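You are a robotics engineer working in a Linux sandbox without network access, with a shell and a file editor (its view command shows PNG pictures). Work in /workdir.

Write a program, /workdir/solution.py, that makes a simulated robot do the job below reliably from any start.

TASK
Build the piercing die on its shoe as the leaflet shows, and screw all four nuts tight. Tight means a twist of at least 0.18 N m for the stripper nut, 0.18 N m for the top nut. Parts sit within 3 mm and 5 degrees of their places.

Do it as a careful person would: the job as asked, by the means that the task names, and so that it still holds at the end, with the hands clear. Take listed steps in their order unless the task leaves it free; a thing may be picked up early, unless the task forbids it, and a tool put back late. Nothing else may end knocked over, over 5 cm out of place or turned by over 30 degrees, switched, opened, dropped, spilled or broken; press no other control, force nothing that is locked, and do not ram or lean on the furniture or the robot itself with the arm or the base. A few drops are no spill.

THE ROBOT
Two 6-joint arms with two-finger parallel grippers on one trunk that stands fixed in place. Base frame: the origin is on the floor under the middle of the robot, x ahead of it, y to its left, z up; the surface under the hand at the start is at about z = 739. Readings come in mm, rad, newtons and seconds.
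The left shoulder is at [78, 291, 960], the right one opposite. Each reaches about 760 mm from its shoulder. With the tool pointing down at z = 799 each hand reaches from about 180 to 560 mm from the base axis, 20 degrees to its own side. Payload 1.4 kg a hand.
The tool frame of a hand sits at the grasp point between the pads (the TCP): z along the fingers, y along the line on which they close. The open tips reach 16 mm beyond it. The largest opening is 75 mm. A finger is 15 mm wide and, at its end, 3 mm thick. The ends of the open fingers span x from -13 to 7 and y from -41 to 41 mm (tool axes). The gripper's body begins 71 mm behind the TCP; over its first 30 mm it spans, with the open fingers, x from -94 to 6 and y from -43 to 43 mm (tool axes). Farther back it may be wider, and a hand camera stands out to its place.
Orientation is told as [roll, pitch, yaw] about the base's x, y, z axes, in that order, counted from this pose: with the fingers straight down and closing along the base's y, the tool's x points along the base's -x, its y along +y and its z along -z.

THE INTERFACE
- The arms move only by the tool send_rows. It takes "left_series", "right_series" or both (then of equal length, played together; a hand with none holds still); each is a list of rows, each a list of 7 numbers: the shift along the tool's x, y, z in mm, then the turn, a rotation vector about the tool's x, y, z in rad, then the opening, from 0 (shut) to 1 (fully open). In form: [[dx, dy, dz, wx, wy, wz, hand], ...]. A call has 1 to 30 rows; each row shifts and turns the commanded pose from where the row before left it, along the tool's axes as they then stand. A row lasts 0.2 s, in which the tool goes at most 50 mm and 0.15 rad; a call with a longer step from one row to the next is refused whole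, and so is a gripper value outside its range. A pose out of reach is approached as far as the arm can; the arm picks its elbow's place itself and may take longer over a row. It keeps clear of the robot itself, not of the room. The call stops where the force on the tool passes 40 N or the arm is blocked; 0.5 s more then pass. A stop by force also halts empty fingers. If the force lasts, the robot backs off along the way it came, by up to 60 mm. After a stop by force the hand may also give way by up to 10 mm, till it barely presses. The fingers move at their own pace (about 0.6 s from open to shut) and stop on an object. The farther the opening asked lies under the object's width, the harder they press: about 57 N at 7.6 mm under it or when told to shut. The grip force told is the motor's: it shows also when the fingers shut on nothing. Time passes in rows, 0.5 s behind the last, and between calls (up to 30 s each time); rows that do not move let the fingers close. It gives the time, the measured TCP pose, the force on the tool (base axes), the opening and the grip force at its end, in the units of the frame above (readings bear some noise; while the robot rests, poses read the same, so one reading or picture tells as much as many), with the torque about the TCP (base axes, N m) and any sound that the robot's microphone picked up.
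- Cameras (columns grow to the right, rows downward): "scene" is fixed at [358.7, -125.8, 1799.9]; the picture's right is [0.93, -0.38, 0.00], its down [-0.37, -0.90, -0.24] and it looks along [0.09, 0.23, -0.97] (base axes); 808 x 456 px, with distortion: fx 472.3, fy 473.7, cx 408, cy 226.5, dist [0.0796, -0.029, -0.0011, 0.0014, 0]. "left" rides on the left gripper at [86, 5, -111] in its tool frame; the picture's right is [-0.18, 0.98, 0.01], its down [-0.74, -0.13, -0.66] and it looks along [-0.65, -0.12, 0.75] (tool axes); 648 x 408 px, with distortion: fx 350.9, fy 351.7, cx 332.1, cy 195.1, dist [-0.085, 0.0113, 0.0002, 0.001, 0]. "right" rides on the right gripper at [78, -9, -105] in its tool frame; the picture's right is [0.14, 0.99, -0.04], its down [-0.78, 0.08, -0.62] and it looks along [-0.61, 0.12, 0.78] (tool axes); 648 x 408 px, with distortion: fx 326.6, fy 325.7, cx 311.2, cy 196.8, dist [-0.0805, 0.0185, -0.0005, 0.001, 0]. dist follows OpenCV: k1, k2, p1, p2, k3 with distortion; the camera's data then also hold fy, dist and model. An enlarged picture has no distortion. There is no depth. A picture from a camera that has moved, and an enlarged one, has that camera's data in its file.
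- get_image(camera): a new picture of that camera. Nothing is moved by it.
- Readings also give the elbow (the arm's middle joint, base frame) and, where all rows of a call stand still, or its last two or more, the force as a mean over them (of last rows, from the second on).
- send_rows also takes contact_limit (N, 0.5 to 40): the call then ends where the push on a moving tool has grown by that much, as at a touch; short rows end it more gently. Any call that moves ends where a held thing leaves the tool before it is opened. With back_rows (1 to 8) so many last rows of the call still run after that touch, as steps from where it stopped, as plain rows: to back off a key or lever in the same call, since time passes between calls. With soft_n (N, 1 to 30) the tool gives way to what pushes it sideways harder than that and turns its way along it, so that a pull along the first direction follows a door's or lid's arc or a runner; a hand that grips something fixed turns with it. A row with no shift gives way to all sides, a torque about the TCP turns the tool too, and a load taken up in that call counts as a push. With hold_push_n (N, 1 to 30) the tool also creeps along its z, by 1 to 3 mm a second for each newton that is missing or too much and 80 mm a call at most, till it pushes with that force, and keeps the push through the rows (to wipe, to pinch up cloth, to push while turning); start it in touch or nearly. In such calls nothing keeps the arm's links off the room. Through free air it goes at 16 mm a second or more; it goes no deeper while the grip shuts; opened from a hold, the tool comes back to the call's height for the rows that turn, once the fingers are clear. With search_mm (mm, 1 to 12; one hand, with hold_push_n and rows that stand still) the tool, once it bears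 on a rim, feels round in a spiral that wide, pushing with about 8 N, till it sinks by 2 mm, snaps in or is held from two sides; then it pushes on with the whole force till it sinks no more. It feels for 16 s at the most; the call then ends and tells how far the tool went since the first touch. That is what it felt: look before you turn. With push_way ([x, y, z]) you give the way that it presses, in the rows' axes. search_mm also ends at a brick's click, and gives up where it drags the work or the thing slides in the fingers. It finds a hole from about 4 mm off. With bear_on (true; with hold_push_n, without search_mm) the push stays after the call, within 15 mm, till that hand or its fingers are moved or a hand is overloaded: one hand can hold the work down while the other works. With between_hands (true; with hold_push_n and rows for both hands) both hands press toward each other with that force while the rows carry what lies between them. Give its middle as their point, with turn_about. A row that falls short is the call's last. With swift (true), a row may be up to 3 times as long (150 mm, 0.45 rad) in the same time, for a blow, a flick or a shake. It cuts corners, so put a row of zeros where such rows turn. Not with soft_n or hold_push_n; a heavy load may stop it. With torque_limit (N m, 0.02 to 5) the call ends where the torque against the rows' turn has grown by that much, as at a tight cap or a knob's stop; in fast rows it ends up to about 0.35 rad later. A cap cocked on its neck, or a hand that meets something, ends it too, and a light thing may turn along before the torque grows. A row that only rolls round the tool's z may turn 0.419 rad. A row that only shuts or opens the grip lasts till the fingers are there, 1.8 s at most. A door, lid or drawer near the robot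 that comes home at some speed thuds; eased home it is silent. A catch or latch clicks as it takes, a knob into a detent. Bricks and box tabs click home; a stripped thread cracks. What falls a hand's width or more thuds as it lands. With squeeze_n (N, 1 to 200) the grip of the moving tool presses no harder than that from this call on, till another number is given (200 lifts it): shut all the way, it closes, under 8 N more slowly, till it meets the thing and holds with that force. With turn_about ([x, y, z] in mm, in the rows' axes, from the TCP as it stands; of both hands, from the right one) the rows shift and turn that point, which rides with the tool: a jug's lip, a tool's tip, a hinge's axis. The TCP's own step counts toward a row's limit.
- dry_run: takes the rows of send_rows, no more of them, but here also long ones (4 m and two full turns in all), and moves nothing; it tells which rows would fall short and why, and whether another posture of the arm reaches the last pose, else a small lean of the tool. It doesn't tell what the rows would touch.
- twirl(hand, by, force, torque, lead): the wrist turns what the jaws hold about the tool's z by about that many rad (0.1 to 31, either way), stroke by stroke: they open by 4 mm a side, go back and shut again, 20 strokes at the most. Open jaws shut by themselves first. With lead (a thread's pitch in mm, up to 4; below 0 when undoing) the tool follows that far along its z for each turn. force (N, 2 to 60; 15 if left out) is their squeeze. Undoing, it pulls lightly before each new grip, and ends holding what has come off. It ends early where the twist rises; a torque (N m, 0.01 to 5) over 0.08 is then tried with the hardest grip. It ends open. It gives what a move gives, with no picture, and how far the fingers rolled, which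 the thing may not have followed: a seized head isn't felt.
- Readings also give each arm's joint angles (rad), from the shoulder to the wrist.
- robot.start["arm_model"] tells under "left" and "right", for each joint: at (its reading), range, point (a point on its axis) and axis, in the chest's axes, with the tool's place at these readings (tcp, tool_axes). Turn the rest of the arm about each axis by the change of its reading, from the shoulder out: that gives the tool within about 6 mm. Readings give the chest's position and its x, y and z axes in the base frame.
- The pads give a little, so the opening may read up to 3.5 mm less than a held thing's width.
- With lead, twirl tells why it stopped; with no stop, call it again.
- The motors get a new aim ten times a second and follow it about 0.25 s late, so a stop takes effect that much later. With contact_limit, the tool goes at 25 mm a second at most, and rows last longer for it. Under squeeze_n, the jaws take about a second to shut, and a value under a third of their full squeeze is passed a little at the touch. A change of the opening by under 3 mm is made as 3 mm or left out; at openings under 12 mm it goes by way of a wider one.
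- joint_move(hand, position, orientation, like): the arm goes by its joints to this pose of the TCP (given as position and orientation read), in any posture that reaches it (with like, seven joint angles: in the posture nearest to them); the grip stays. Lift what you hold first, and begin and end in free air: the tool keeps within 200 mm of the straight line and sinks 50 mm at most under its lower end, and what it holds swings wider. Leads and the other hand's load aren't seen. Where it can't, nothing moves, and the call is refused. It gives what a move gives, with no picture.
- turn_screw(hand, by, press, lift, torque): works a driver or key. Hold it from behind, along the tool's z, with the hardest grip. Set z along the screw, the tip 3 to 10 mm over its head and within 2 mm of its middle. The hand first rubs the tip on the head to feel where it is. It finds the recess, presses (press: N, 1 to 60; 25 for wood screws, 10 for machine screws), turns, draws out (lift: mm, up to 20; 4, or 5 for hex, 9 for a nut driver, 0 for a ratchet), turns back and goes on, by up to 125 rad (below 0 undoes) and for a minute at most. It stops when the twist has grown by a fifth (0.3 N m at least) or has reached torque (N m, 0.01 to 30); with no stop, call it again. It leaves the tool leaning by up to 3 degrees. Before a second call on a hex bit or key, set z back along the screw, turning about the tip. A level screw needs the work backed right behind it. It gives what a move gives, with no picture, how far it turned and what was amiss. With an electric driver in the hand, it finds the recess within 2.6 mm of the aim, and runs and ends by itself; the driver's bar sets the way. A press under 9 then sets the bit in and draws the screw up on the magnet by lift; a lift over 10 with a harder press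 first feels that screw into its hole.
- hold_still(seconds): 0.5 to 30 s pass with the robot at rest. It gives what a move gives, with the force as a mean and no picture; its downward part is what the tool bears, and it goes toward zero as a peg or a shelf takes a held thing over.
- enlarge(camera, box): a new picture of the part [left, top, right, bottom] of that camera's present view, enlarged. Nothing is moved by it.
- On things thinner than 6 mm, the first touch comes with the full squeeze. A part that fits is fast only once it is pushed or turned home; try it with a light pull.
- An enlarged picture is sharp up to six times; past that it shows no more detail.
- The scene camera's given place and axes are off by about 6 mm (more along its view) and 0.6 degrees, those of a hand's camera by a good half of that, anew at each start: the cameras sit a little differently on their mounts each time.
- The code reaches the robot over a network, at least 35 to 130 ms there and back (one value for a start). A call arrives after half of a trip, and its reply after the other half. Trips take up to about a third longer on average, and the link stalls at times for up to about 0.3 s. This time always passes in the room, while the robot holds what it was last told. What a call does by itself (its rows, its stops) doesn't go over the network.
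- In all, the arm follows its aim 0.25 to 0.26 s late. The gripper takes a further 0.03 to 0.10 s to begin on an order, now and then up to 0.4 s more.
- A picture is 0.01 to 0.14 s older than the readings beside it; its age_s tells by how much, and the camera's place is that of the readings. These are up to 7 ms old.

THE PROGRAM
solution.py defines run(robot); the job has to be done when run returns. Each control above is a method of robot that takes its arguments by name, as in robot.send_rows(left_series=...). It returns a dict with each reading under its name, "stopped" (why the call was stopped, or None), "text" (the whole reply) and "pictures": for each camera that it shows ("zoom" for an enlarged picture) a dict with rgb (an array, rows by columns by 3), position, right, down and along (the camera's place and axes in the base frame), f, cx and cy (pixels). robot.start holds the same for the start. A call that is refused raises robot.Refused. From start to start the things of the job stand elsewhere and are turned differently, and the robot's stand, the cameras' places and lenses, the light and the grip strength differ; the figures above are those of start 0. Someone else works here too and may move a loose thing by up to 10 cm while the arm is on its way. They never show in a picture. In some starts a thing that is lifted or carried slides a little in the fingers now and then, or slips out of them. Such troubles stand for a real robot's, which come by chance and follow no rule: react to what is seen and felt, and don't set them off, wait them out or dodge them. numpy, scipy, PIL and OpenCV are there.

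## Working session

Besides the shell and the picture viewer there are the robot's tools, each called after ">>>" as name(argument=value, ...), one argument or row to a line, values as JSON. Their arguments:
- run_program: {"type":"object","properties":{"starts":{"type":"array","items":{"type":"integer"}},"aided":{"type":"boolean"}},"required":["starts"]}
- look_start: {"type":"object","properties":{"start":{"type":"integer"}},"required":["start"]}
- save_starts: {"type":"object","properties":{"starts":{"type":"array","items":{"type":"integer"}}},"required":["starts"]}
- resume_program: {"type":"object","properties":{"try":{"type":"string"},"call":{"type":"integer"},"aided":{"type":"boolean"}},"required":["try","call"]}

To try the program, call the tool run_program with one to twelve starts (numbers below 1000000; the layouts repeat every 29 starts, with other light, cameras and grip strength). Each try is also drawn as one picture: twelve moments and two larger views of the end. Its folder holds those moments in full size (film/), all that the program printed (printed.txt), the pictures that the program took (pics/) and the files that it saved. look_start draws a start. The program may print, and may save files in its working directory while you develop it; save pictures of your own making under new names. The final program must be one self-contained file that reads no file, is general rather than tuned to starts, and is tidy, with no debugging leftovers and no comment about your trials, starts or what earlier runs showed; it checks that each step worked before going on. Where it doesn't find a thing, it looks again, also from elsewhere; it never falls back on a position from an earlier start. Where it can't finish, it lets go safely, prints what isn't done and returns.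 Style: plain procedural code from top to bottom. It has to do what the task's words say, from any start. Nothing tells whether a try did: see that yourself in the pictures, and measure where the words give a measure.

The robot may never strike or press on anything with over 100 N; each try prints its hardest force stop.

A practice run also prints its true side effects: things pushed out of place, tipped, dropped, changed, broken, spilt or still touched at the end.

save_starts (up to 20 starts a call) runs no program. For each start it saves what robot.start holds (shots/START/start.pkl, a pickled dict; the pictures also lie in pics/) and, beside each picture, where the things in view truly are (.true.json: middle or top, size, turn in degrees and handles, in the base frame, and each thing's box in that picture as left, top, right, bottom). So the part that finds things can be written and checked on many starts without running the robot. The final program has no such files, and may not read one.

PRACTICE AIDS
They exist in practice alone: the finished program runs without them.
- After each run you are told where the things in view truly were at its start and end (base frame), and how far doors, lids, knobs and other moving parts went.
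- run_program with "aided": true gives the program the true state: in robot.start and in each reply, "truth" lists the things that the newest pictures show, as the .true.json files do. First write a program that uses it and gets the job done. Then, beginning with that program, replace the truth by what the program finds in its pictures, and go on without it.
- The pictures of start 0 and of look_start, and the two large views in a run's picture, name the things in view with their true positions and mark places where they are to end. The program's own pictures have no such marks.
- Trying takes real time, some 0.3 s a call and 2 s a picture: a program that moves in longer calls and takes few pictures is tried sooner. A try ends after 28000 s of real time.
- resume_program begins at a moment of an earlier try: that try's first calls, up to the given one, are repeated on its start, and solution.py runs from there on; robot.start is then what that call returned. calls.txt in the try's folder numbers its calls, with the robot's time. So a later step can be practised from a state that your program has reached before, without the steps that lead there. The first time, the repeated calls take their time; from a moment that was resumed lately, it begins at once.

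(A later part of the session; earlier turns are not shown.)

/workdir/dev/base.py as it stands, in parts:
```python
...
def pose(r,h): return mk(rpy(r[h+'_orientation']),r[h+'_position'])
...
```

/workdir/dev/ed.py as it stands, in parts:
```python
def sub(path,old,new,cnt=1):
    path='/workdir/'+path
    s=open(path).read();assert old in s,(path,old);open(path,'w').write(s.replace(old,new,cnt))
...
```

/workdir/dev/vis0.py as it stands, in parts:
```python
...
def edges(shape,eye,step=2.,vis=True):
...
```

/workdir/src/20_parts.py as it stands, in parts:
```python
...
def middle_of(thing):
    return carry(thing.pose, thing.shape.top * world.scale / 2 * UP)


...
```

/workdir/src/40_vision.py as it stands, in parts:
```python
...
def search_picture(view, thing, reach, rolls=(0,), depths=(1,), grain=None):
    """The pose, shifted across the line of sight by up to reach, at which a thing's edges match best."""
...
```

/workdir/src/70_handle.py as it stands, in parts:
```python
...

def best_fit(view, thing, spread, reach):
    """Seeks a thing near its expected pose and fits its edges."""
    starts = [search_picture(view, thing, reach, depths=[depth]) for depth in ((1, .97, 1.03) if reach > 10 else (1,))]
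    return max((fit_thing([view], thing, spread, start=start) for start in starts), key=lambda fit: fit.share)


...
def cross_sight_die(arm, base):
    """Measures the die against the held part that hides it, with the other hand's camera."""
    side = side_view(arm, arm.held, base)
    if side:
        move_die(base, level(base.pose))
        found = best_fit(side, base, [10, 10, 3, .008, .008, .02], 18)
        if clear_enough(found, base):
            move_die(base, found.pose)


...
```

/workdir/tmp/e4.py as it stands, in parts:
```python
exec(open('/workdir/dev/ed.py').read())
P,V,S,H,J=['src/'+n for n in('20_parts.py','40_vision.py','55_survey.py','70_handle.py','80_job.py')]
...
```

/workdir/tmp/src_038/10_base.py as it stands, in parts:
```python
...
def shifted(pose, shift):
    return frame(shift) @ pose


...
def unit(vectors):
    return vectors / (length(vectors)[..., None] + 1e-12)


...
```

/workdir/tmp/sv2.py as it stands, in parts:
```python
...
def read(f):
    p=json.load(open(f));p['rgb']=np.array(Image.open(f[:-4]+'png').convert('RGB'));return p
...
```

```bash
cd /workdir && cat src/10_base.py src/20_parts.py src/80_job.py; cat tmp/cs.py
```

```text
"""Builds the piercing die on its shoe and screws its four nuts tight.

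Lengths are in mm and angles in rad. A pose is a 4 x 4 matrix; the pose of a
part has its origin in the middle of the part's foot, with z up.
"""
from collections import namedtuple
from contextlib import suppress
from types import SimpleNamespace as Record

import cv2
import numpy as np

HANDS = ('left', 'right')
UP = np.array([0., 0., 1.])

world = Record()
arms = {}


class Unfinished(Exception):
    """A step that could not be done."""


class Missing(Exception):
    """A thing, given as the argument, is not where it should be."""


# ---------------------------------------------------------------- geometry

def rotation(vector):
    return cv2.Rodrigues(np.asarray(vector, float))[0]


def rotation_vector(pose):
    return cv2.Rodrigues(np.ascontiguousarray(pose[:3, :3]))[0].ravel()


def frame(place=(0, 0, 0), axes=np.eye(3)):
    pose = np.eye(4)
    pose[:3, :3], pose[:3, 3] = axes, place
    return pose


def upright(place, yaw=0.):
    return frame(place, rotation(yaw * UP))


def inverse(pose):
    return np.linalg.inv(pose)


def carry(pose, points):
    return np.asarray(points, float) @ pose[:3, :3].T + pose[:3, 3]


def shifted(pose, shift):
    return frame(shift) @ pose


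def turned(pose, vector, about=None):
    """The pose turned by a rotation vector about a point (its own origin if none is given)."""
    about = pose[:3, 3] if about is None else np.asarray(about, float)
    return frame(about, rotation(vector)) @ frame(-about) @ pose


def difference(start, end):
    """Shift and rotation vector from one pose to another, in the base's axes."""
    return np.r_[end[:3, 3] - start[:3, 3], rotation_vector(end[:3, :3] @ start[:3, :3].T)]


def stepped(pose, step):
    return shifted(turned(pose, step[3:]), step[:3])


def yaw_of(pose):
    return np.arctan2(-pose[0, 1], pose[1, 1])


def level(pose):
    return upright(pose[:3, 3], yaw_of(pose))


def lean_of(pose):
    return np.arccos(np.clip(pose[2, 2], -1, 1))


def wrapped(angle, period=2 * np.pi):
    return (angle + period / 2) % period - period / 2


def length(vectors):
    return np.linalg.norm(vectors, axis=-1)


def unit(vectors):
    return vectors / (length(vectors)[..., None] + 1e-12)


def tool_axes(yaw, tilt):
    """Fingers down, camera behind them as seen along yaw, then tilted to point forward."""
    return rotation(yaw * UP) @ rotation([0, np.pi - tilt, 0])


# ------------------------------------------------------------------- parts
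# Shapes at nominal size; the true size is measured as one factor, world.scale.
# A solid is an upright prism with rounded corners:
# (x, y, half length, half width, corner radius, foot, top, chamfer at the top).
# A hole is (x, y, diameter, height of its rim).
# A grip is (x, y, height of the finger tips, width, closing direction or None for any).
# A handle is a grip that serves only to bring a part nearer.
# A waist is (height, width) of the place where a part is taken if it has fallen over.
# A plain shape shows no edges but its outline. A shape with a pitch is wound like a spring.
# A shape that dangles is held by so little that it swings between the pads at a light touch.

def rod(x, y, diameter, foot, top, chamfer=0.):
    return (x, y, diameter / 2, diameter / 2, diameter / 2, foot, top, chamfer)


def slab(long, wide, radius, foot, top):
    return (0, 0, long / 2, wide / 2, radius, foot, top, 0.)


def hole_pair(x, diameter, height):
    return [(x, 0, diameter, height), (-x, 0, diameter, height)]


def shape(material, solids, holes=(), grips=(), handles=(), waist=None, plain=False, pitch=0., dangles=False):
    return Record(material=material, solids=np.array(solids, float), holes=list(holes), grips=list(grips), handles=list(handles),
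                  waist=waist, plain=plain, pitch=pitch, dangles=dangles,
                  circular=all(s[0] == s[1] == 0 and s[2] == s[3] == s[4] for s in solids),
                  top=max(s[6] for s in solids), radius=max(np.hypot(s[2] - s[4], s[3] - s[4]) + s[4] for s in solids))


ACROSS, ALONG = 0., np.pi / 2
SHAPES = {
    'shoe': shape('steel', [slab(172, 66, 8, 0, 22)] + [rod(x, 0, 5.9, 22, 48.3, 1.1) for x in (36, -36)]
                  + [rod(x, y, 5, 22, 29, 1.1) for x in (36, -36) for y in (15, -15)],
                  hole_pair(66, 14.6, 22) + hole_pair(12, 20.6, 22)),
    'die button': shape('brass', [rod(0, 0, 19.8, 0, 16)], [(0, 0, 8.6, 16)], [(0, 0, 10, 19.8, None)], waist=(9, 19.8)),
    'strip guide': shape('steel', [slab(16, 44, 1.5, 0, 11)], [(0, 0, 6.8, 11), (0, 15, 5.8, 11), (0, -15, 5.8, 11)],
                         [(0, 0, 3.5, 44, ACROSS), (0, 0, 3.5, 16, ALONG)], waist=(6, 44)),
    'stripper plate': shape('copper', [slab(88, 44, 3, 0, 8)], hole_pair(36, 6.8, 8) + hole_pair(12, 8.6, 8),
                            [(0, 0, -2, 44, ACROSS), (0, 0, 3, 44, ACROSS)]),
    'stripper nut': shape('brass', [rod(0, 0, 23.4, 4, 14), rod(0, 0, 16, 0, 4)], [(0, 0, 6.8, 14)],
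                          [(0, 0, 4.5, 23.6, None)], waist=(9, 23.6)),
    'guide pillar': shape('polished', [rod(0, 0, 13.8, 0, 92.2, .8)], [], [(0, 0, 48, 13.8, None)], waist=(62, 13.8), plain=True),
    'die spring': shape('red', [rod(0, 0, 23.8, 0, 50)], [], [(0, 0, 28, 24.6, None)], waist=(36, 24.6), plain=True, pitch=4.4),
    'punch plate': shape('steel', [slab(172, 50, 8, 0, 16)] + [rod(x, 0, 5.9, 16, 34, 1.1) for x in (36, -36)],
                         hole_pair(66, 14.6, 16) + hole_pair(12, 8.6, 16), [(0, 0, 3.5, 50, ACROSS)],
                         [(x, 0, 19.5, 5.9, None) for x in (36, -36)]),
    'headed punch': shape('polished', [rod(0, 0, 12.8, 54, 59), rod(0, 0, 7.8, 0, 54)], [], [(0, 0, 52.5, 12.8, None)],
                          waist=(38, 7.8), dangles=True),
    'backing plate': shape('blue', [slab(96, 38, 4, 0, 10.5), rod(0, 0, 18, 10.5, 20, 1)], hole_pair(36, 6.8, 10.5),
                           [(0, 0, 3.5, 38, ACROSS), (0, 0, 13.5, 18, None)]),
    'top nut': shape('steel', [rod(0, 0, 25.4, 4, 14), rod(0, 0, 16, 0, 4)], [(0, 0, 6.8, 14)],
                     [(0, 0, 4.5, 25.6, None)], waist=(9, 25.6)),
    'pillar rack': shape('wood', [slab(103, 49.5, 2, 0, 28)] + [rod(x, 0, 13.8, 28, 100, 1.5) for x in (27, -27)]),
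    'punch rack': shape('wood', [slab(95, 49.5, 2, 0, 28)] + [rod(x, 0, 7.8, 28, 62) for x in (25, -25)]
                        + [rod(x, 0, 12.8, 62, 67) for x in (25, -25)]),
    'rack': shape('wood', [slab(104, 50, 2, 0, 28.5)]),
    'stand': shape('steel', [slab(100, 56, 3, 0, 10)]),
}
RACKS = {'guide pillar': 'pillar rack', 'headed punch': 'punch rack'}
# Heights over the bench at which parts wait in their racks or on their stand.
PERCHES = {'guide pillar': 8, 'headed punch': 8, 'stripper plate': 16}
# Least and greatest shares of red over green and of green over blue.
TINTS = {'steel': ((-.08, -.075), (.07, .08)), 'polished': ((-.1, -.06), (.12, .15)), 'brass': ((-.06, .075), (.2, .4)),
         'copper': ((.035, .01), (.25, .23)), 'red': ((.09, -.1), (.6, .14)), 'blue': ((-.15, -.2), (.03, .035)),
         'wood': ((-.03, 0), (.13, .16))}

# The leaflet's steps: the part, its places along the base part, the heights over the base part's foot at which it first
# touches and at which it is home, how far short of home the fingers have to let go, from how much higher it goes home
# all the same, and the push that takes it there.
Step = namedtuple('Step', 'kind places base entry home short slack push')
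STEPS = [Step('die button', (12, -12), 'shoe', 22, 14, 2.5, 1.7, 28),
         Step('strip guide', (36, -36), 'shoe', 48.3, 22, 0, 1.7, 10),
         Step('stripper plate', (0,), 'shoe', 48.3, 33, 0, 1.7, 10),
         Step('stripper nut', (36, -36), 'shoe', 48.3, 41, 0, 0, 6),
         Step('guide pillar', (66, -66), 'shoe', 22, 4, 0, 11.5, 10),
         Step('die spring', (66, -66), 'shoe', 96, 22, 0, 8, 8),
         Step('punch plate', (0,), 'shoe', 96, 72, 0, 3, 10),
         Step('headed punch', (12, -12), 'punch plate', 16, -38, 3.5, 1.7, 8),
         Step('backing plate', (0,), 'punch plate', 34, 16, 0, 1.7, 10),
         Step('top nut', (36, -36), 'punch plate', 34, 26.5, 0, 0, 6)]


def new_thing(kind, pose):
    return Record(kind=kind, shape=SHAPES[kind], pose=pose, seat=None)


def solids_of(thing):
    return thing.shape.solids * world.scale


def middle_of(thing):
    return carry(thing.pose, thing.shape.top * world.scale / 2 * UP)


def box_corners(thing, margin=0.):
    long, wide = solids_of(thing)[:, 2:4].max(0)
    corners = carry(thing.pose, [(x, y, z) for x in (long, -long) for y in (wide, -wide) for z in (0, thing.shape.top * world.scale)])
    return corners + 1.4 * margin * unit((corners - middle_of(thing)) * [1, 1, 0])


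def top_of(thing):
    return box_corners(thing)[:, 2].max()


def fitted(kind=None):
    return [thing for thing in world.things if thing.seat is not None and kind in (None, thing.kind)]


def loose(kind):
    return [thing for thing in world.things if thing.kind == kind and thing.seat is None]


def obstacles(*but):
    return [thing for thing in world.things if not any(thing is other for other in but)]

# ----------------------------------------------------------------- the job

def shift_part(grasp):
    grip_part(grasp)
    lift_part(grasp.arm)
    set_down(grasp.arm, grasp.goal)


def choose_grasp(kind, goal, rise):
    """The best grasp on a loose part of a kind; one that has fallen over is first stood up, one that lies awkwardly brought nearer."""
    for thing in loose(kind):
        if lean_of(thing.pose) > .6:
            tumble = thing.shape.waist and best_tumble(thing)
            if not tumble:
                raise Unfinished('a fallen %s cannot be stood up' % kind)
            shift_part(tumble)
            raise Missing(thing)
    for _ in range(3):
        on_die = [thing for thing in loose(kind) if beside(carry(inverse(world.shoe.pose), middle_of(thing)), solids_of(world.shoe)[0]) < 5]
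        things = on_die or loose(kind)
        grasps = [grasp for grasp in (best_grasp(thing, goal, rise) for thing in things) if grasp]
        best = min(grasps, key=lambda grasp: grasp.cost, default=None)
        if best and best.cost < 9 + world.variety:
            break
        relays = [grasp for grasp in (best_relay(thing, goal, rise) for thing in things) if grasp]
        relay = min(relays, key=lambda grasp: grasp.cost, default=None)
        if not relay or best and best.cost < relay.cost + (10 if kind in RACKS else 3):
            break
        shift_part(relay)
        best = None
    if not best:
        raise Unfinished('no %s can be reached' % kind)
    return best


def place_part(step, base, home, entry):
    """Takes a part to its place on the die and lets go; gives the hand, the part and its seat."""
    grasp = choose_grasp(step.kind, shifted(level(base.pose) @ home, step.short * UP), entry - step.short + 14)
    arm, thing, goal = grasp.arm, grasp.thing, inverse(level(base.pose)) @ grasp.goal
    grip_part(grasp)
    try:
        (start_nut if step.kind.endswith('nut') else insert)(arm, base, goal, entry - step.short, step)
        let_go(arm)
        if step.short:
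            press_on_top(arm, thing, step.push)
    except Missing:
        if length(difference(thing.pose, base.pose @ goal)[:2]) > 10:
            raise
        let_go(arm)
    rise_clear(arm)
    return arm, thing, shifted(goal, -step.short * UP)


def fit_part(step, place):
    """Puts a part in its place, screws it tight if it is a nut, and checks that it is home."""
    base, nut = fitted(step.base)[0], step.kind.endswith('nut')
    home = frame(np.array([place, 0, step.home]) * world.scale)
    entry = (step.entry - step.home) * world.scale
    on_stud = [thing for thing in loose(step.kind) if nut and length(difference(thing.pose, base.pose @ home)[:2]) < 11]
    arm, thing, seat = (None, on_stud[0], home) if on_stud else place_part(step, base, home, entry)
    if nut:
        arm = screw_down(thing, base, seat, entry)
    inspect(arm, thing, base, seat, entry)
    thing.seat = base.seat @ seat


def empty_hands():
    for arm in arms.values():
        if arm.held:
            set_down(arm, best_spot(arm))


def build(step, place):
    """Fits a part, seeking it when it is lost and trying in other ways when that fails."""
    lost, failures, trouble = None, 0, Unfinished('the %s keeps getting lost' % step.kind)
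    for _ in range(24):
        world.variety = min(2. * failures, 4.)
        try:
            empty_hands()
            if lacking(step.kind) and (lost or not loose(step.kind)):
                seek(step.kind, lost)
            lost = None
            return fit_part(step._replace(push=28) if failures >= 2 and step.slack else step, place)
        except Missing as missing:
            lost = missing.args[0]
            world.things = obstacles(lost)
            failures += .2
        except (Unfinished, cv2.error, np.linalg.LinAlgError) as failure:
            trouble, failures = Unfinished(failure), failures + 1
            if failures > 5:
                break
    raise trouble


def run(robot):
    start_up(robot)
    try:
        get_bearings()
        survey()
        for step in STEPS:
            base = fitted(step.base)[0]
            for place in sorted(step.places, key=lambda x: -carry(base.pose, [x, 0, 0])[0]):
                build(step, place)
        print('The die is built and its four nuts are tight.')
    except (Unfinished, robot.Refused) as trouble:
        left = ['%d x %s' % (len(step.places) - len(fitted(step.kind)), step.kind) for step in STEPS if len(fitted(step.kind)) < len(step.places)]
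        print('Stopped because %s. Not fitted: %s.' % (trouble, ', '.join(left)))
    with suppress(Unfinished, Missing, robot.Refused):
        empty_hands()
    for arm in arms.values():
        with suppress(Unfinished, Missing, robot.Refused):
            park(arm)
exec(open('/workdir/tmp/sv2.py').read())
d='/workdir/runs/040_start3'
restore(None,'/workdir/runs/038_start3/state_8.pkl')
F=sorted((f for f in glob.glob(d+'/pics/*zoom*.json') if 'true' not in f),key=lambda f:int(os.path.basename(f).split('_')[0]))
a=arms['right'];w=arms['left'];plate=loose('punch plate')[0];w.held=plate;w.opening=51;a.opening=75;a.watching=True
shoe0=upright([503,31,world.shoe.pose[2,3]],yaw_of(world.shoe.pose));n=0
for f in F:
    p=read(f)
    if not length(np.array(p['position'][:2])-[200,-100])<60: continue
    # the zoom camera keeps the axes of the camera
    cp=camera_pose(p)
    a.pose=frame([333,-47,960],tool_axes(np.radians(20),.75));a.reading=motor_pose(a,a.pose)
    look=lambda arm,pts:make_view(p,a)
    move_die(world.shoe,shoe0);plate.pose=shifted(shoe0,101*UP);w.pose=frame([503,31,plate.pose[2,3]+20],tool_axes(np.radians(-96),.35))
    R=[];bf=best_fit
    def best_fit(*A): R.append(bf(*A));return R[-1]
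    cross_sight_die(w,world.shoe);best_fit=bf
    tf=f[:-5]+'.true.json';e=''
    if os.path.exists(tf):
        D.truth=json.load(open(tf));D.truth=D.truth.get('things') if isinstance(D.truth,dict) else D.truth;e=true_err(plate)
    print(os.path.basename(f),['%.2f/%d'%(r.share,r.count) for r in R],deg(difference(plate.pose,world.shoe.pose)).round(1),e)
```

```bash
cd /workdir && cat src/40_vision.py src/60_plan.py
```

```text
# ------------------------------------------------------------------ seeing

def camera_pose(picture):
    return frame(picture['position'], np.array([picture['right'], picture['down'], picture['along']]).T)


def make_view(picture, arm=None):
    """A picture without distortion, with the camera's true pose."""
    lens = np.array([[picture['f'], 0, picture['cx']], [0, picture.get('fy', picture['f']), picture['cy']], [0, 0, 1.]])
    rgb = picture['rgb']
    if 'dist' in picture:
        maps = cv2.initUndistortRectifyMap(lens, np.array(picture['dist'], float), None, lens, rgb.shape[1::-1], cv2.CV_32FC1)
        rgb = cv2.remap(rgb, *maps, cv2.INTER_CUBIC, borderMode=cv2.BORDER_REPLICATE)
    view = Record(rgb=rgb, lens=lens, pose=camera_pose(picture), hands=[], grey=np.ones(3), levels={})
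    if arm:
        view.hands, view.grey = [(arm.pose, arm.opening)], np.median(arm.greys, 0)
        view.pose = arm.pose @ arm.mount @ inverse(arm.reading @ arm.told_mount) @ view.pose
    view.pose[:3, :3] = rotation(rotation_vector(view.pose))
    return view


def smoothed(view, blur):
    if blur not in view.levels:
        view.levels[blur] = cv2.GaussianBlur(view.rgb.astype(np.float32), (0, 0), .7 * blur)
    return view.levels[blur]


def pixels(lens, points):
    return points[..., :2] / points[..., 2:] * np.diag(lens)[:2] + lens[:2, 2]


def sample(image, places):
    return cv2.remap(image, places.astype(np.float32), None, cv2.INTER_LINEAR, borderMode=cv2.BORDER_REPLICATE)


def whole_view(arm):
    return make_view(world.robot.get_image(camera=arm.hand)['pictures'][arm.hand], arm)


def look(arm, points):
    """An enlarged view of these points from the hand's camera; the whole picture if they are out of it."""
    height, width = arm.picture_size
    seen = carry(inverse(arm.pose @ arm.mount), points)
    seen[:, 2] = np.maximum(seen[:, 2], 5)
    spread = np.minimum((seen[:, :2] ** 2).sum(1) / seen[:, 2] ** 2, 1.5)
    seen[:, :2] *= (1 + arm.distortion[0] * spread + arm.distortion[1] * spread ** 2)[:, None]
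    places = pixels(arm.lens, seen)
    middle = (places.min(0) + places.max(0)) / 2
    half = np.maximum(places.max(0) - middle, [width / 9, height / 9])
    box = np.clip(np.r_[middle - half, middle + half], 0, [width, height] * 2).astype(int)
    if min(box[2:] - box[:2]) < 30:
        return whole_view(arm)
    return make_view(world.robot.enlarge(camera=arm.hand, box=box.tolist())['pictures']['zoom'], arm)


def red_outline(view, distance):
    """The view with only the redness left and the gaps closed between the coils of a spring at that distance."""
    red, green, blue = (smoothed(view, 2) / view.grey).transpose(2, 0, 1)
    redness = np.clip((red - np.maximum(green, blue) - 1.5 * np.maximum(green - blue, 0)) / (red + green + blue + 20) - .04, 0, .12)
    gap = 2 * int(2.2 * view.lens[0, 0] / distance) + 1
    closed = cv2.morphologyEx((1600 * redness).astype(np.uint8), cv2.MORPH_CLOSE, cv2.getStructuringElement(cv2.MORPH_ELLIPSE, (gap, gap)))
    return Record(**{**vars(view), 'rgb': np.dstack([closed] * 3), 'levels': {}})


def prepared(view, kind, distance):
    """The view made fit for finding the edges of a thing at that distance, without a spring's coils or a nut's knurls."""
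    if SHAPES[kind].material == 'red':
        return red_outline(view, distance)
    shrink = distance / view.lens[0, 0] / .7
    if not kind.endswith('nut') or shrink > .9:
        return view
    lens = view.lens * [[shrink], [shrink], [1]] + np.outer([1, 1, 0], UP) * (shrink - 1) / 2
    rgb = cv2.resize(view.rgb, None, fx=shrink, fy=shrink, interpolation=cv2.INTER_AREA)
    return Record(**{**vars(view), 'rgb': rgb, 'lens': lens, 'levels': {}})


def look_at(arm, thing, points):
    view = look(arm, points)
    return prepared(view, thing.kind, length(middle_of(thing) - view.pose[:3, 3]))


def outline(x, y, long, wide, radius, z, step):
    """Points round a rounded rectangle, anticlockwise, and the outline's direction at each."""
    points, ways = [], []
    count = max(3, round(radius * np.pi / 2 / step))
    for quarter, signs in enumerate(((1, 1), (-1, 1), (-1, -1), (1, -1))):
        centre = np.array([x + signs[0] * (long - radius), y + signs[1] * (wide - radius), z])
        angles = (quarter + (np.arange(count) + .5) / count) * np.pi / 2
        side = 2 * ((long, wide)[quarter % 2] - radius)
        straight = round(side / step / 1.5)
        along = np.r_[np.zeros(count), (np.arange(straight) + .5) / max(straight, 1) * side]
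        angles = np.r_[angles, np.full(straight, (quarter + 1) * np.pi / 2)]
        ways.append(np.stack([-np.sin(angles), np.cos(angles), 0 * angles], 1))
        points.append(centre + radius * np.stack([np.cos(angles), np.sin(angles), 0 * angles], 1) + along[:, None] * ways[-1])
    return np.vstack(points), np.vstack(ways)


PRISM_FACES = np.array([[np.cos(a), np.sin(a), 0] for a in np.arange(16) * np.pi / 8] + [UP, -UP])


def solid_hull(solid, grow):
    x, y, long, wide, radius, foot, top, chamfer = solid
    sides = PRISM_FACES[:16, :2]
    return PRISM_FACES, np.r_[sides @ [x, y] + abs(sides) @ [long - radius, wide - radius] + .98 * radius, top, -foot] + grow


def hand_hulls(opening):
    hulls = [(np.vstack([np.eye(3), -np.eye(3)]), np.array([9, 62, -61, 95, 62, 120.]))]
    for side in (1, -1):
        for (z0, front0, thick0), (z1, front1, thick1) in zip(FINGER[:3], FINGER[1:]):
            slope, taper = (front1 - front0) / (z1 - z0), (thick1 - thick0) / (z1 - z0)
            faces = np.array([[1, 0, 0], [-1, 0, slope], [0, -side, 0], [0, side, -taper], UP, -UP])
            limits = np.array([FINGER_BACK, slope * z0 - front0, -opening / 2, opening / 2 + thick0 - taper * z0, z0, -z1])
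            hulls.append((faces, limits + length(faces)))
    return hulls


def hidden(points, eye, hulls):
    """Which points have one of the convex hulls between them and the eye."""
    covered = np.zeros(len(points), bool)
    for faces, limits in hulls:
        rates = (eye - points) @ faces.T
        rates[abs(rates) < 1e-9] = 1e-9
        reach = (limits - points @ faces.T) / rates
        covered |= np.where(rates < 0, reach, 0).max(1, initial=0) < np.where(rates > 0, reach, 1).min(1, initial=1)
    return covered


def model_edges(form, eye, step):
    """Points on the edges of a shape that an eye sees, with the edges' directions, at nominal size."""
    parts = []
    for x, y, long, wide, radius, foot, top, chamfer in form.solids:
        points, ways = outline(x, y, long, wide, radius, foot, step)
        outward = np.cross(ways, UP)
        facing = (unit(eye - points) * outward).sum(1) > .1
        if form.plain:
            rim = points + (top - chamfer) * UP
            rim += chamfer * (UP - outward) * (((eye - rim) * (UP + outward)).sum(1) < 0)[:, None]
            upper, lower = facing != (eye[2] > top), facing != (eye[2] < foot)
            parts.append((rim[upper], ways[upper]))
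        else:
            lower = facing | (eye[2] < foot)
            parts.append(outline(x, y, long - chamfer, wide - chamfer, radius - chamfer, top, step))
        parts.append((points[lower], ways[lower]))
        heights = np.arange(foot + step / 2, top - chamfer, step)
        for corner in {(sx * (long - radius), sy * (wide - radius)) for sx in (1, -1) for sy in (1, -1)}:
            sight = eye[:2] - [x, y] - corner
            for side in (1, -1) if length(sight) > 1.5 * radius else ():
                angle = np.arctan2(sight[1], sight[0]) + side * np.arccos(radius / length(sight))
                outward = np.array([np.cos(angle), np.sin(angle)])
                if min(outward * corner) > -1e-6:
                    parts.append((np.r_[radius * outward + corner + [x, y], 0] + np.outer(heights, UP), np.outer(0 * heights + side, UP)))
    for x, y, diameter, z in form.holes:
        points, ways = outline(x, y, diameter / 2, diameter / 2, diameter / 2, z if eye[2] > 0 else 0, .7 * step)
        parts.append((points, -ways))
    points, ways = (np.vstack(group) for group in zip(*parts))
    seen = ~hidden(points, eye, [solid_hull(solid, -.15) for solid in form.solids])
    points[:, 2] += form.pitch * (np.arctan2(points[:, 1], points[:, 0]) / (2 * np.pi) % 1 - points[:, 2] / form.top)
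    return points[seen], ways[seen]


def in_sight(view, points, others=()):
    """Which points lie in the picture, with neither the fingers nor other things before them."""
    height, width = view.rgb.shape[:2]
    eye = view.pose[:3, 3]
    seen = carry(inverse(view.pose), points)
    places = pixels(view.lens, seen)
    clear = (seen[:, 2] > 10) & (places > 4).all(1) & (places < [width - 5, height - 5]).all(1)
    blinds = [(pose, hand_hulls(opening), 0) for pose, opening in view.hands]
    middle = points.mean(0)
    spread = length(points - middle).max() / length(middle - eye)
    for other in others:
        size = np.hypot(other.shape.radius, other.shape.top / 2) * world.scale
        sight = middle_of(other) - eye
        if length(unit(sight) - unit(middle - eye)) < spread + size / length(sight):
            blinds.append((other.pose, [solid_hull(solid, .8) for solid in solids_of(other)], 3))
    for pose, hulls, gap in blinds:
        back = inverse(pose)
        ends = points + gap * unit(eye - points)     # a thing is not hidden by what it stands on
        clear[clear] = ~hidden(carry(back, ends[clear]), carry(back, eye), hulls)
    return clear


def visible_edges(view, thing, pose, others, step):
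    """Points on the edges that a view shows of a thing, and their directions. Where little of the shoe shows, parts on it help."""
    if thing.seat is not None:
        die = pose @ inverse(thing.seat)
        others = [other if other.seat is None else Record(**{**vars(other), 'pose': die @ other.seat}) for other in others]
    points, ways = model_edges(thing.shape, carry(inverse(pose), view.pose[:3, 3]) / world.scale, step)
    points = points * world.scale
    clear = in_sight(view, carry(pose, points), others)
    points, ways = points[clear], ways[clear]
    if thing is world.shoe and len(points) * step < 300:
        for part in fitted('stripper plate') + fitted('guide pillar'):
            more, along = visible_edges(view, part, pose @ part.seat, obstacles(part), step)
            points, ways = np.vstack([points, carry(part.seat, more)]), np.vstack([ways, along @ part.seat[:3, :3].T])
    return points, ways


def edge_pixels(view, pose, points, ways):
    """Where edge points fall in the picture, and the edges' normals there."""
    relative = inverse(view.pose) @ pose
    places = pixels(view.lens, carry(relative, points))
    along = unit(pixels(view.lens, carry(relative, points + .01 * ways)) - places)
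    return places, along[:, ::-1] * [-1, 1]


def edge_shift(view, thing, pose):
    """How far, in mm, the edges that a view shows of a thing would move if it had another pose."""
    edges = visible_edges(view, thing, thing.pose, obstacles(thing), 2)
    (before, normals), (after, _) = edge_pixels(view, thing.pose, *edges), edge_pixels(view, pose, *edges)
    return abs(((after - before) * normals).sum(1)).max(initial=0) * length(middle_of(thing) - view.pose[:3, 3]) / view.lens[0, 0]


def colours_of(view, thing):
    """The colours just inside a thing's edges, without glints."""
    places, normals = edge_pixels(view, thing.pose, *visible_edges(view, thing, thing.pose, [], 2))
    if len(places) < 20:
        return None
    per_mm = view.lens[0, 0] / length(thing.pose[:3, 3] - view.pose[:3, 3])
    colours = sample(smoothed(view, 1), (places - 2.5 * per_mm * normals)[None])[0]
    return colours[colours.max(1) <= max(235, np.percentile(colours.max(1), 20))]


def crossings(view, places, normals, reach):
    """Edges of the picture along each normal within reach (pixels): their offsets and how clear they are."""
    blur = int(np.clip(round(reach / 7), 1, 4))
    steps = np.arange(-np.ceil(reach / blur) - 1.5, np.ceil(reach / blur) + 1.6, .5) * blur
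    lines = places[:, None] + steps[None, :, None] * normals[:, None]
    aside = normals[:, None, ::-1] * [blur, -blur]
    before, on, after = (sample(smoothed(view, blur), lines + side * aside) for side in (-1, 0, 1))
    profile = (before + on + after) / 3
    slope = length(profile[:, 2:] - profile[:, :-2])
    low, middle, high = slope[:, :-2], slope[:, 1:-1], slope[:, 2:]
    peak = (middle > low) & (middle >= high)
    offsets = steps[2:-2] + peak * blur * .25 * (low - high) / np.minimum(low - 2 * middle + high, -1e-6)
    doubt = (1.5 + .05 * profile[:, 2:-2].mean(2)) ** 2 + 1.5 * length(after - before)[:, 2:-2] ** 2
    return offsets, peak * middle ** 2 / (middle ** 2 + doubt) * np.sqrt(middle / (middle.max(1, keepdims=True) + 1e-6))


def fit_edges(views, edges_in, pose, spread, reaches, expected, about, circular=False):
    """Draws a model's edges onto those of the pictures, from coarse to fine reaches (mm).

    spread is the uncertainty of the expected pose: shift and turn along the axes of the frame about.
    Gives the pose, the share of the edges that were found, their number and the pose's covariance.
    """
    mount = inverse(about) @ expected
    axes = mount[:3, :3]
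    root = np.block([[axes, np.cross(mount[:3, 3], axes.T).T], [0 * axes, axes]]) / np.array(spread)[:, None]
    prior = root.T @ root
    prior[5, 5] += 1e8 * circular
    for reach in reaches:
        found = []
        for view in views:
            points, ways = edges_in(view, pose)
            if len(points) > 5:
                places, normals = edge_pixels(view, pose, points, ways)
                per_mm = view.lens[0, 0] / length(carry(pose, points.mean(0)) - view.pose[:3, 3])
                span = max(2.5, reach * per_mm)
                found.append((view, points, places, normals, per_mm, span, *crossings(view, places, normals, span)))
        if not found:
            return Record(pose=expected, share=0., count=0, covariance=np.linalg.inv(prior))
        for narrow in np.geomspace(2, 6, 4):
            error = inverse(expected) @ pose
            matrix, vector = prior.copy(), -prior @ np.r_[error[:3, 3], rotation_vector(error)]
            support = []
            for view, points, places, normals, per_mm, span, offsets, clarity in found:
                relative = inverse(view.pose) @ pose
                seen = carry(relative, points)
                misses = offsets - ((pixels(view.lens, seen) - places) * normals).sum(1)[:, None]
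                weights = clarity * np.exp(-.5 * (misses / max(.5, span / narrow)) ** 2)
                total = weights.sum(1)
                slopes = normals * np.diag(view.lens)[:2]
                slopes = np.c_[slopes, -(slopes * seen[:, :2]).sum(1) / seen[:, 2]] / seen[:, 2:] @ relative[:3, :3]
                jacobian = np.c_[slopes, np.cross(points, slopes)]
                trust = total / (total + .15) / (.4 ** 2 + (.2 * per_mm) ** 2 + (.5 * span / narrow) ** 2)
                matrix += jacobian.T @ (jacobian * trust[:, None])
                vector += jacobian.T @ (trust * (weights * misses).sum(1) / (total + 1e-9))
                support.append(np.minimum(1.5 * total, 1))
            step = np.linalg.solve(matrix, vector)
            pose = pose @ frame(step[:3], rotation(step[3:]))
    support = np.concatenate(support)
    return Record(pose=pose, share=support.mean(), count=len(support), covariance=np.linalg.inv(matrix))


def fit_thing(views, thing, spread, reaches=(3, 1.5, .8), start=None, about=None):
    """Fits a thing's pose; spread counts along the base's axes at the thing's foot unless another frame is given."""
    others = obstacles(thing)
    step = 1.5 if thing.shape.radius < 30 else 2.5
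    start, about = thing.pose if start is None else start, frame(thing.pose[:3, 3]) if about is None else about
    turns, reaches = (np.arange(10) * np.pi / 5, (6, 3, 1.3)) if thing.shape.pitch else ([0], reaches)
    edges_in = lambda view, pose: visible_edges(view, thing, pose, others, step)
    fits = [fit_edges(views, edges_in, start @ turn, spread, reaches, thing.pose @ turn, about, thing.shape.circular)
            for turn in (upright((0, 0, 0), yaw) for yaw in turns)]
    found = max(fits, key=lambda fit: fit.share)
    if thing.shape.circular:
        found.pose = found.pose @ upright((0, 0, 0), -yaw_of(inverse(thing.pose) @ found.pose))
    return found


def edge_field(image):
    """The direction of the picture's edges as a doubled angle, of length 1 where they are clear."""
    across, down = (cv2.Sobel(image, cv2.CV_32F, *order, scale=1 / 8) for order in ((1, 0), (0, 1)))
    xx, yy, xy = ((a * b).sum(2) for a, b in ((across, across), (down, down), (across, down)))
    return np.dstack([xx - yy, 2 * xy]) / (xx + yy + (1.5 + .05 * image.mean(2)) ** 2)[..., None]


def doubled(normals):
    return np.stack([normals[:, 0] ** 2 - normals[:, 1] ** 2, 2 * normals[:, 0] * normals[:, 1]], 1).astype(np.float32)


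def search_picture(view, thing, reach, rolls=(0,), depths=(1,), grain=None):
    """The pose, shifted across the line of sight by up to reach, at which a thing's edges match best."""
    grain = grain or (.5 if thing.shape.radius < 30 else .8)
    eye = view.pose[:3, 3]
    sight = middle_of(thing) - eye
    shrink = min(1., length(sight) / view.lens[0, 0] / grain)
    small = cv2.resize(view.rgb, None, fx=shrink, fy=shrink, interpolation=cv2.INTER_AREA).astype(np.float32)
    span = int(reach * shrink * view.lens[0, 0] / length(sight)) + 1
    field = cv2.GaussianBlur(edge_field(cv2.GaussianBlur(small, (0, 0), .6)), (0, 0), 1)
    field = np.pad(field, ((2 * span,) * 2, (2 * span,) * 2, (0, 0)))
    points, ways = visible_edges(view, thing, thing.pose, obstacles(thing), 3 * grain)
    best, best_pose = 0, thing.pose
    for roll in rolls:
        for depth in depths:
            pose = shifted(turned(thing.pose, roll * unit(sight), eye), (depth - 1) * sight)
            places, normals = edge_pixels(view, pose, points, ways)
            scores = np.zeros((2 * span + 1,) * 2, np.float32)
            for (column, row), way in zip(((places + .5) * shrink).astype(int) + span, doubled(normals)):
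                if 0 <= column < small.shape[1] + 2 * span and 0 <= row < small.shape[0] + 2 * span:
                    scores += field[row:row + 2 * span + 1, column:column + 2 * span + 1] @ way
            if scores.max() > best:
                offset = (np.array(np.unravel_index(scores.argmax(), scores.shape))[::-1] - span) / shrink
                ray = view.pose[:3, :3].T @ sight
                ray = view.pose[:3, :3] @ (ray / ray[2] + np.r_[offset / view.lens[0, 0], 0])
                best, best_pose = scores.max(), turned(pose, np.cross(unit(sight), unit(ray)), eye)
    return best_pose


# ---------------------------------------------------------- choosing grasps

TILTS = np.radians(np.arange(-45, 61, 5))
YAWS = np.radians(np.arange(0, 360, 10))
HALF_TURN = upright((0, 0, 0), np.pi)


def grasp_frames(grip):
    """The tool's poses in a part's frame for one of its grips, by yaw and tilt."""
    x, y, height, _, closing = grip
    yaws = YAWS if closing is None else [closing, closing + np.pi]
    tilted = np.array([frame(axes=tool_axes(0, tilt)) @ frame(-TIP - [6 * np.sin(tilt), 0, 0]) for tilt in TILTS])
    return np.array([upright(np.array([x, y, height]) * world.scale, yaw) for yaw in yaws])[:, None] @ tilted


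def off_bench(points):
    """How far points lie outside the stretch of bench on which the parts were laid out."""
    return (points @ PRISM_FACES[:16].T - world.bench).max(-1)


def pose_costs(arm, poses, opening, rise, things):
    """How awkward each pose is, and the same one higher by rise; infinite where it cannot be taken."""
    margin = np.minimum(joint_margin(arm, poses), joint_margin(arm, shifted(poses, rise * UP)))
    room, far_room, overhang = np.zeros((3, *margin.shape))
    balls = hand_points(arm, opening)
    body, fingers = balls[balls[:, 3] > 0], balls[balls[:, 3] == 0]
    usable = (margin > .015) & (poses[..., 2, :3] @ TIP + poses[..., 2, 3] > world.table - .5)
    far_room[usable] = clearance(poses[usable], body, things)
    usable = far_room > 0
    room[usable] = clearance(shifted(poses[usable], 3 * UP), fingers, things, bench=False)
    points = body[:, :3] @ poses[usable][:, :3, :3].transpose(0, 2, 1) + poses[usable][:, None, :3, 3]
    overhang[usable] = ((off_bench(points) + body[:, 3] - .6 * (points[..., 2] - world.table)) * (points[..., 0] > 300)).max(1)
    costs = 6 * np.exp(-margin / .07) + 10 * np.exp(-room / 2.5) + 6 * np.exp(-far_room / 6) + np.clip(overhang / 15 - 3, 0, 4)
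    return np.where(room > .5, costs + world.variety * world.chance.random(costs.shape), np.inf)


def clockwise_room(costs):
    """How far the hand can turn clockwise from each yaw."""
    free = np.array([np.roll(costs < 9, count, 0) for count in range(len(YAWS))])
    return np.cumprod(free, 0)[1:].sum(0) * YAWS[1]


def lift_for(thing):
    """How far a part is drawn straight up when it is taken."""
    return 37 if thing.kind in ('guide pillar', 'headed punch') else 15


def best_grasp(thing, goal, rise, fetching=False):
    """The hand and grasp with which a thing is best taken to a goal and lowered onto it by rise, or None."""
    best = None
    form = thing.shape
    for rank, grip in enumerate(form.grips + form.handles * fetching):
        frames = grasp_frames(grip)
        width = grip[3] * world.scale
        opening = min(FULL_OPENING, width + 18)
        for arm in arms.values():
            taking = pose_costs(arm, thing.pose @ frames, opening, lift_for(thing), world.things) + min(rank, 1)
            taking += 6 * (TILTS - .1) ** 2 + world.variety * world.chance.random()
            if not fetching:
                steepness = unit((frames[0] @ arm.mount)[:, :3, 3])[:, 2]       # a flat view does not show the fit well
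                taking += np.where(TILTS > -.2, np.exp((.55 - steepness) / .075), np.inf)
            for end in [] if np.isinf(taking).all() else [goal] if form.circular else [goal, goal @ HALF_TURN]:
                giving = pose_costs(arm, end @ frames, width + 3, rise, obstacles(thing))
                if thing.kind.endswith('nut') and not fetching:
                    sweep = clockwise_room(giving)
                    giving = np.where(sweep > 1, giving + 8 * np.exp(-sweep), np.inf)
                total = giving + (taking.min(0) if form.circular else taking)
                give, tilt = np.unravel_index(total.argmin(), total.shape)
                hold = frames[taking[:, tilt].argmin() if form.circular else give, tilt]
                if total.min() < (best.cost if best else np.inf):
                    best = Record(cost=total.min(), arm=arm, thing=thing, frame=hold, width=width, opening=opening,
                                  goal=end @ frames[give, tilt] @ inverse(hold))
    return best


def best_strokes(nut):
    """The hand, its pose from the nut's foot and the sweep with which a nut is best turned."""
    grip = nut.shape.grips[0]
    frames = grasp_frames(grip)
    plans = []
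    for arm in arms.values():
        costs = pose_costs(arm, shifted(frames, nut.pose[:3, 3] - 6 * UP), grip[3] * world.scale + 9, 22, obstacles(nut))
        sweeps = clockwise_room(costs)
        worth = sweeps - 3 * (TILTS - .15) ** 2
        best = np.unravel_index(worth.argmax(), worth.shape)
        plans.append(Record(worth=worth[best], arm=arm, frame=frames[best], sweep=sweeps[best]))
    return max(plans, key=lambda plan: plan.worth)


def best_lookout(arm, worker, place):
    """A pose from which a free hand sees a place across the working hand's line of sight, well clear of that arm; or None."""
    stations = np.array([(tilt, height) for tilt in (.3, .45, .6, .75) for height in (110, 150, 190, 230)])
    poses = np.array([upright(place, yaw) for yaw in YAWS])[:, None] @ [viewpoint(arm, np.zeros(3), 0, *station) for station in stations]
    turns = abs(wrapped(YAWS - yaw_of(worker.pose)))
    costs = pose_costs(arm, poses, FULL_OPENING, 0, world.things) + 5 * (turns[:, None] - 1.4) ** 2 + 8 * (stations[:, 0] - .7) ** 2
    costs += length(poses[..., :3, 3] - place) / 80 + np.maximum(220 - poses[..., 0, 3], 0) / 20
    for index in np.argsort(costs, None)[:np.isfinite(costs).sum()]:
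        pose = poses.reshape(-1, 4, 4)[index]
        if all(arm_gap({arm.hand: passed, worker.hand: worker.pose}) > 45 for passed in joint_line(arm, [pose, arm.aim], .2)):
            return pose


def free_spots(thing, radius=0.):
    """Upright poses on the bench at which a thing, or a disc of that radius, keeps clear of all others, and their room."""
    long, wide, corner = np.maximum(solids_of(thing)[0, 2:5], radius)
    places = np.array([(x, y, world.table) for x in range(280, 560, 20) for y in range(-340, 350, 20)])
    places = places[off_bench(places) < 10 - long / 3]
    poses = np.array([upright(place, yaw) for place in places for yaw in YAWS[:1 if thing.shape.circular or radius else 18:3]])
    rim = np.vstack([outline(0, 0, long * part, wide * part, corner * part, 0, 8)[0] for part in (1, .5)])
    room = clearance(poses, np.c_[rim, np.zeros(len(rim))], obstacles(thing), bench=False)
    return poses[room > 8], room[room > 8]


def best_spot(arm):
    """Where the held part is best put down."""
    spots, room = free_spots(arm.held)
    turns = np.array([upright((0, 0, 0), yaw) for yaw in YAWS[::6 if arm.held.shape.circular else 18]])
    poses = spots[:, None] @ turns
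    costs = pose_costs(arm, poses @ inverse(arm.hold), arm.width + 18, 15, obstacles(arm.held))
    costs += ((length(spots[:, :2, 3] - [370, 0]) - 6 * room) / 50)[:, None]
    if np.isinf(costs).all():
        raise Unfinished('there is no room to put the %s down' % arm.held.kind)
    return poses[np.unravel_index(costs.argmin(), costs.shape)]


def best_relay(thing, goal, rise):
    """A grasp that takes a thing to a free spot from which it can be taken to its goal, or None."""
    spots, room = free_spots(thing)
    costs = length(spots[:, :2, 3] - [370, 0]) - 6 * room + 40 * abs(spots[:, 1, 0])
    start, best = thing.pose, None
    for _ in range(25):
        if not np.isfinite(costs).any() or best and best.cost < 14:
            break
        spot = spots[costs.argmin()]
        costs[(length(spots[:, :2, 3] - spot[:2, 3]) < 50) & (spots[:, 0, 0] == spot[0, 0])] = np.inf
        first = best_grasp(thing, spot, 15, True)
        thing.pose = spot
        second = first and best_grasp(thing, goal, rise)
        thing.pose = start
        if second and (not best or first.cost + second.cost < best.cost):
            first.cost += second.cost
            best = first
    return best


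def best_tumble(thing):
    """A grasp that gives a fallen part a quarter turn toward upright, or else takes it to where that can be done; or None."""
    waist, width = np.array(thing.shape.waist) * world.scale
    tall, upside_down = thing.shape.top > 30, lean_of(thing.pose) > 2.4
    opening = min(FULL_OPENING, width + 18)
    point = carry(thing.pose, waist * UP)
    height = point[2] - box_corners(thing)[:, 2].min()
    frames = shifted(grasp_frames((0, 0, 0, 0, 0))[0], -min(4.5, height - 2.5) * UP)
    yaws = YAWS if upside_down else yaw_of(thing.pose) + np.array([0, np.pi])
    takes = np.array([upright(point, yaw) for yaw in yaws])[:, None] @ frames
    spots = np.array([spot @ upright((0, 0, 0), yaw) for spot in free_spots(thing, 15 + waist / 2)[0][::3] for yaw in YAWS[::3]])
    leans = np.arctan2(thing.pose[0, 2] * np.cos(yaws) + thing.pose[1, 2] * np.sin(yaws), thing.pose[2, 2])
    left = abs(abs(wrapped(leans[:, None, None] + TILTS[:, None] - TILTS)) - upside_down * np.pi / 2)
    left = np.where(left < (.05 if tall else .28 if upside_down else .45), 12 * left, np.inf)
    plans = []
    for arm in arms.values():
        taking = pose_costs(arm, takes, opening, 15, world.things)
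        gives, moves = (shifted(spots[:, None] @ frames, (rise + 3) * UP) for rise in (max(waist, width / 2 * upside_down), height))
        giving, moving = (pose_costs(arm, poses, opening, 15, obstacles(thing)) + length(spots[:, None, :2, 3] - [400, 0]) / 100
                          for poses in (gives, moves))
        total = taking[:, :, None] + giving.min(0) + left
        yaw, first, last = np.unravel_index(total.argmin(), total.shape)
        plans.append((total.min(), arm, takes[yaw, first], gives[giving[:, last].argmin(), last]))
        later = (moving[:, :, None] + giving.min(0) + left[:, None]).min((2, 3))
        total = taking[:, None] + moving + later[:, :, None] + 6 * TILTS ** 2 + 5
        yaw, spot, tilt = np.unravel_index(total.argmin(), total.shape)
        plans.append((total.min(), arm, takes[yaw, tilt], moves[spot, tilt]))
    cost, arm, take, give = min(plans, key=lambda plan: plan[0])
    if np.isfinite(cost):
        return Record(cost=cost, arm=arm, thing=thing, frame=inverse(thing.pose) @ take, width=width, opening=opening,
                      goal=give @ inverse(take) @ thing.pose)
```

```bash
cd /workdir && time python3 tmp/cs.py
```

```text
499_zoom.json ['0.00/0'] [   0.    0. -101.    0.    0.    0.] 
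504_zoom.json ['0.00/0'] [   0.    0. -101.    0.    0.    0.] 
508_zoom.json ['0.00/0'] [   0.    0. -101.    0.    0.    0.] 
516_zoom.json ['0.69/234', '0.61/198'] [ -10.4   -1.8 -106.7   -0.5   -1.3   -0.4] 
520_zoom.json ['0.68/255', '0.58/198'] [ -6.2  -2.5 -99.6  -0.2  -1.1  -0.5] 
523_zoom.json ['0.68/253', '0.64/198'] [ -7.7  -1.9 -99.6  -0.2  -0.9  -0.3] 
526_zoom.json ['0.67/254', '0.59/198'] [ -5.   -0.1 -99.8  -0.2  -1.8  -0.1] 
537_zoom.json ['0.63/232', '0.49/209'] [ -20.    -0.4 -102.3   -0.1    2.4    0.1] 
540_zoom.json ['0.69/253', '0.61/198'] [ -8.1  -0.9 -99.7  -0.1  -0.7  -0.1] 
543_zoom.json ['0.67/250', '0.61/198'] [ -9.3   1.1 -99.7  -0.1  -0.7   0.2] 
546_zoom.json ['0.67/254', '0.60/198'] [ -7.5   0.8 -99.8  -0.1  -0.8   0.3] 
549_zoom.json ['0.67/253', '0.62/198'] [ -7.4   1.3 -99.7  -0.2  -1.1   0.2] 
552_zoom.json ['0.67/254', '0.58/198'] [ -6.4   1.4 -99.7  -0.2  -1.1   0.1] 
557_zoom.json ['0.69/248', '0.62/198'] [ -8.6   2.9 -99.8  -0.1  -0.8   0.2] 
560_zoom.json ['0.69/253', '0.59/198'] [ -8.3   1.8 -99.7  -0.1  -0.6   0.3] 
563_zoom.json ['0.66/254', '0.61/198'] [ -6.4   1.9 -99.9  -0.1  -1.1  -0. ] 
566_zoom.json ['0.68/253', '0.62/198'] [ -9.1   0.6 -99.7  -0.2  -0.8   0.1] 
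577_zoom.json ['0.64/240', '0.45/205'] [ -14.7   -1.4 -100.5   -0.7    1.9   -0.2] 
581_zoom.json ['0.67/254', '0.46/198'] [   1.6    2.3 -109.1   -0.4   -0.2   -0.7] 
584_zoom.json ['0.66/250', '0.45/205'] [-14.4   2.2 -97.3  -0.1   2.7  -0.3] 
587_zoom.json ['0.67/253', '0.62/198'] [ -6.6   1.8 -99.6  -0.2  -1.    0.1] 
591_zoom.json ['0.69/249', '0.47/205'] [-15.2   1.3 -96.9   0.1   2.5  -0.1] 
623_zoom.json ['0.64/254', '0.58/198'] [ -7.3  -0.8 -99.5  -0.3  -1.8  -0.7] 
627_zoom.json ['0.66/270', '0.57/198'] [  2.3   0.5 -99.6  -0.1  -0.4   0.4] 
631_zoom.json ['0.67/277', '0.55/198'] [  0.4   1.3 -93.8   0.1   0.    0.3] 
637_zoom.json ['0.62/282', '0.21/191'] [   0.    0. -101.    0.    0.    0.] 
real	0m8.714s
user	0m8.358s
sys	0m0.360s
```

```bash
cd /workdir && cat > tmp/e1.py <<'EOF'
exec(open('dev/ed.py').read())
sub('src/70_handle.py','''def best_fit(view, thing, spread, reach):
    """Seeks a thing near its expected pose and fits its edges."""
    starts = [search_picture(view, thing, reach, depths=[depth]) for depth in ((1, .97, 1.03) if reach > 10 else (1,))]
''','''def best_fit(view, thing, spread, reach, shifts=()):
    """Seeks a thing near its expected pose, also at the given shifts from it, and fits its edges."""
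    starts = [search_picture(view, thing, reach, depths=[depth]) for depth in ((1, .97, 1.03) if reach > 10 else (1,))]
    starts += [shifted(thing.pose, shift) for shift in shifts]
''')
sub('src/70_handle.py','''        found = best_fit(side, base, [10, 10, 3, .008, .008, .02], 18)
''','''        away = unit((middle_of(base) - side.pose[:3, 3]) * [1, 1, 0])
        found = best_fit(side, base, [10, 10, 3, .008, .008, .02], 18, np.outer(np.arange(-12, 13, 4), away))
''')
EOF
python3 tmp/e1.py; time python3 tmp/cs.py
```

```text
499_zoom.json ['0.00/0'] [   0.    0. -101.    0.    0.    0.] 
504_zoom.json ['0.00/0'] [   0.    0. -101.    0.    0.    0.] 
508_zoom.json ['0.00/0'] [   0.    0. -101.    0.    0.    0.] 
516_zoom.json ['0.69/234', '0.61/198'] [ -10.4   -1.8 -106.7   -0.5   -1.3   -0.4] 
520_zoom.json ['0.68/255', '0.59/198'] [ -6.2  -2.5 -99.6  -0.2  -1.1  -0.5] 
523_zoom.json ['0.68/253', '0.64/198'] [ -7.7  -1.9 -99.6  -0.2  -0.9  -0.3] 
526_zoom.json ['0.67/254', '0.59/198'] [ -5.   -0.1 -99.9  -0.2  -1.8  -0. ] 
537_zoom.json ['0.63/232', '0.49/209'] [ -20.    -0.4 -102.3   -0.1    2.4    0.1] 
540_zoom.json ['0.69/253', '0.61/198'] [ -8.1  -0.9 -99.7  -0.1  -0.7  -0.1] 
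543_zoom.json ['0.67/250', '0.61/198'] [ -9.3   1.1 -99.7  -0.1  -0.7   0.2] 
546_zoom.json ['0.67/254', '0.60/198'] [ -7.5   0.8 -99.8  -0.1  -0.8   0.3] 
549_zoom.json ['0.67/253', '0.62/198'] [ -7.4   1.3 -99.7  -0.2  -1.1   0.2] 
552_zoom.json ['0.67/254', '0.58/198'] [ -6.4   1.4 -99.7  -0.2  -1.1   0.1] 
557_zoom.json ['0.69/248', '0.62/198'] [ -8.6   2.9 -99.8  -0.1  -0.8   0.2] 
560_zoom.json ['0.69/253', '0.59/198'] [ -8.3   1.8 -99.7  -0.1  -0.6   0.3] 
563_zoom.json ['0.66/254', '0.61/198'] [ -6.4   1.9 -99.9  -0.1  -1.1  -0. ] 
566_zoom.json ['0.68/253', '0.62/198'] [ -9.1   0.6 -99.7  -0.2  -0.8   0.1] 
577_zoom.json ['0.64/240', '0.45/205'] [ -14.7   -1.4 -100.5   -0.7    1.9   -0.2] 
581_zoom.json ['0.67/254', '0.46/198'] [   1.6    2.3 -109.1   -0.4   -0.2   -0.7] 
584_zoom.json ['0.66/250', '0.45/205'] [-14.4   2.2 -97.3  -0.1   2.7  -0.3] 
587_zoom.json ['0.67/253', '0.62/198'] [ -6.6   1.8 -99.6  -0.2  -1.    0.1] 
591_zoom.json ['0.69/249', '0.47/205'] [-15.2   1.3 -96.9   0.1   2.5  -0.1] 
623_zoom.json ['0.64/254', '0.58/198'] [ -7.3  -0.8 -99.5  -0.3  -1.8  -0.7] 
627_zoom.json ['0.66/270', '0.57/198'] [  2.3   0.5 -99.6  -0.1  -0.4   0.4] 
631_zoom.json ['0.67/277', '0.56/198'] [  0.5   1.3 -93.8   0.1  -0.3   0.3] 
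637_zoom.json ['0.62/282', '0.29/199'] [   0.    0. -101.    0.    0.    0.] 
real	0m13.302s
user	0m12.938s
sys	0m0.331s
```

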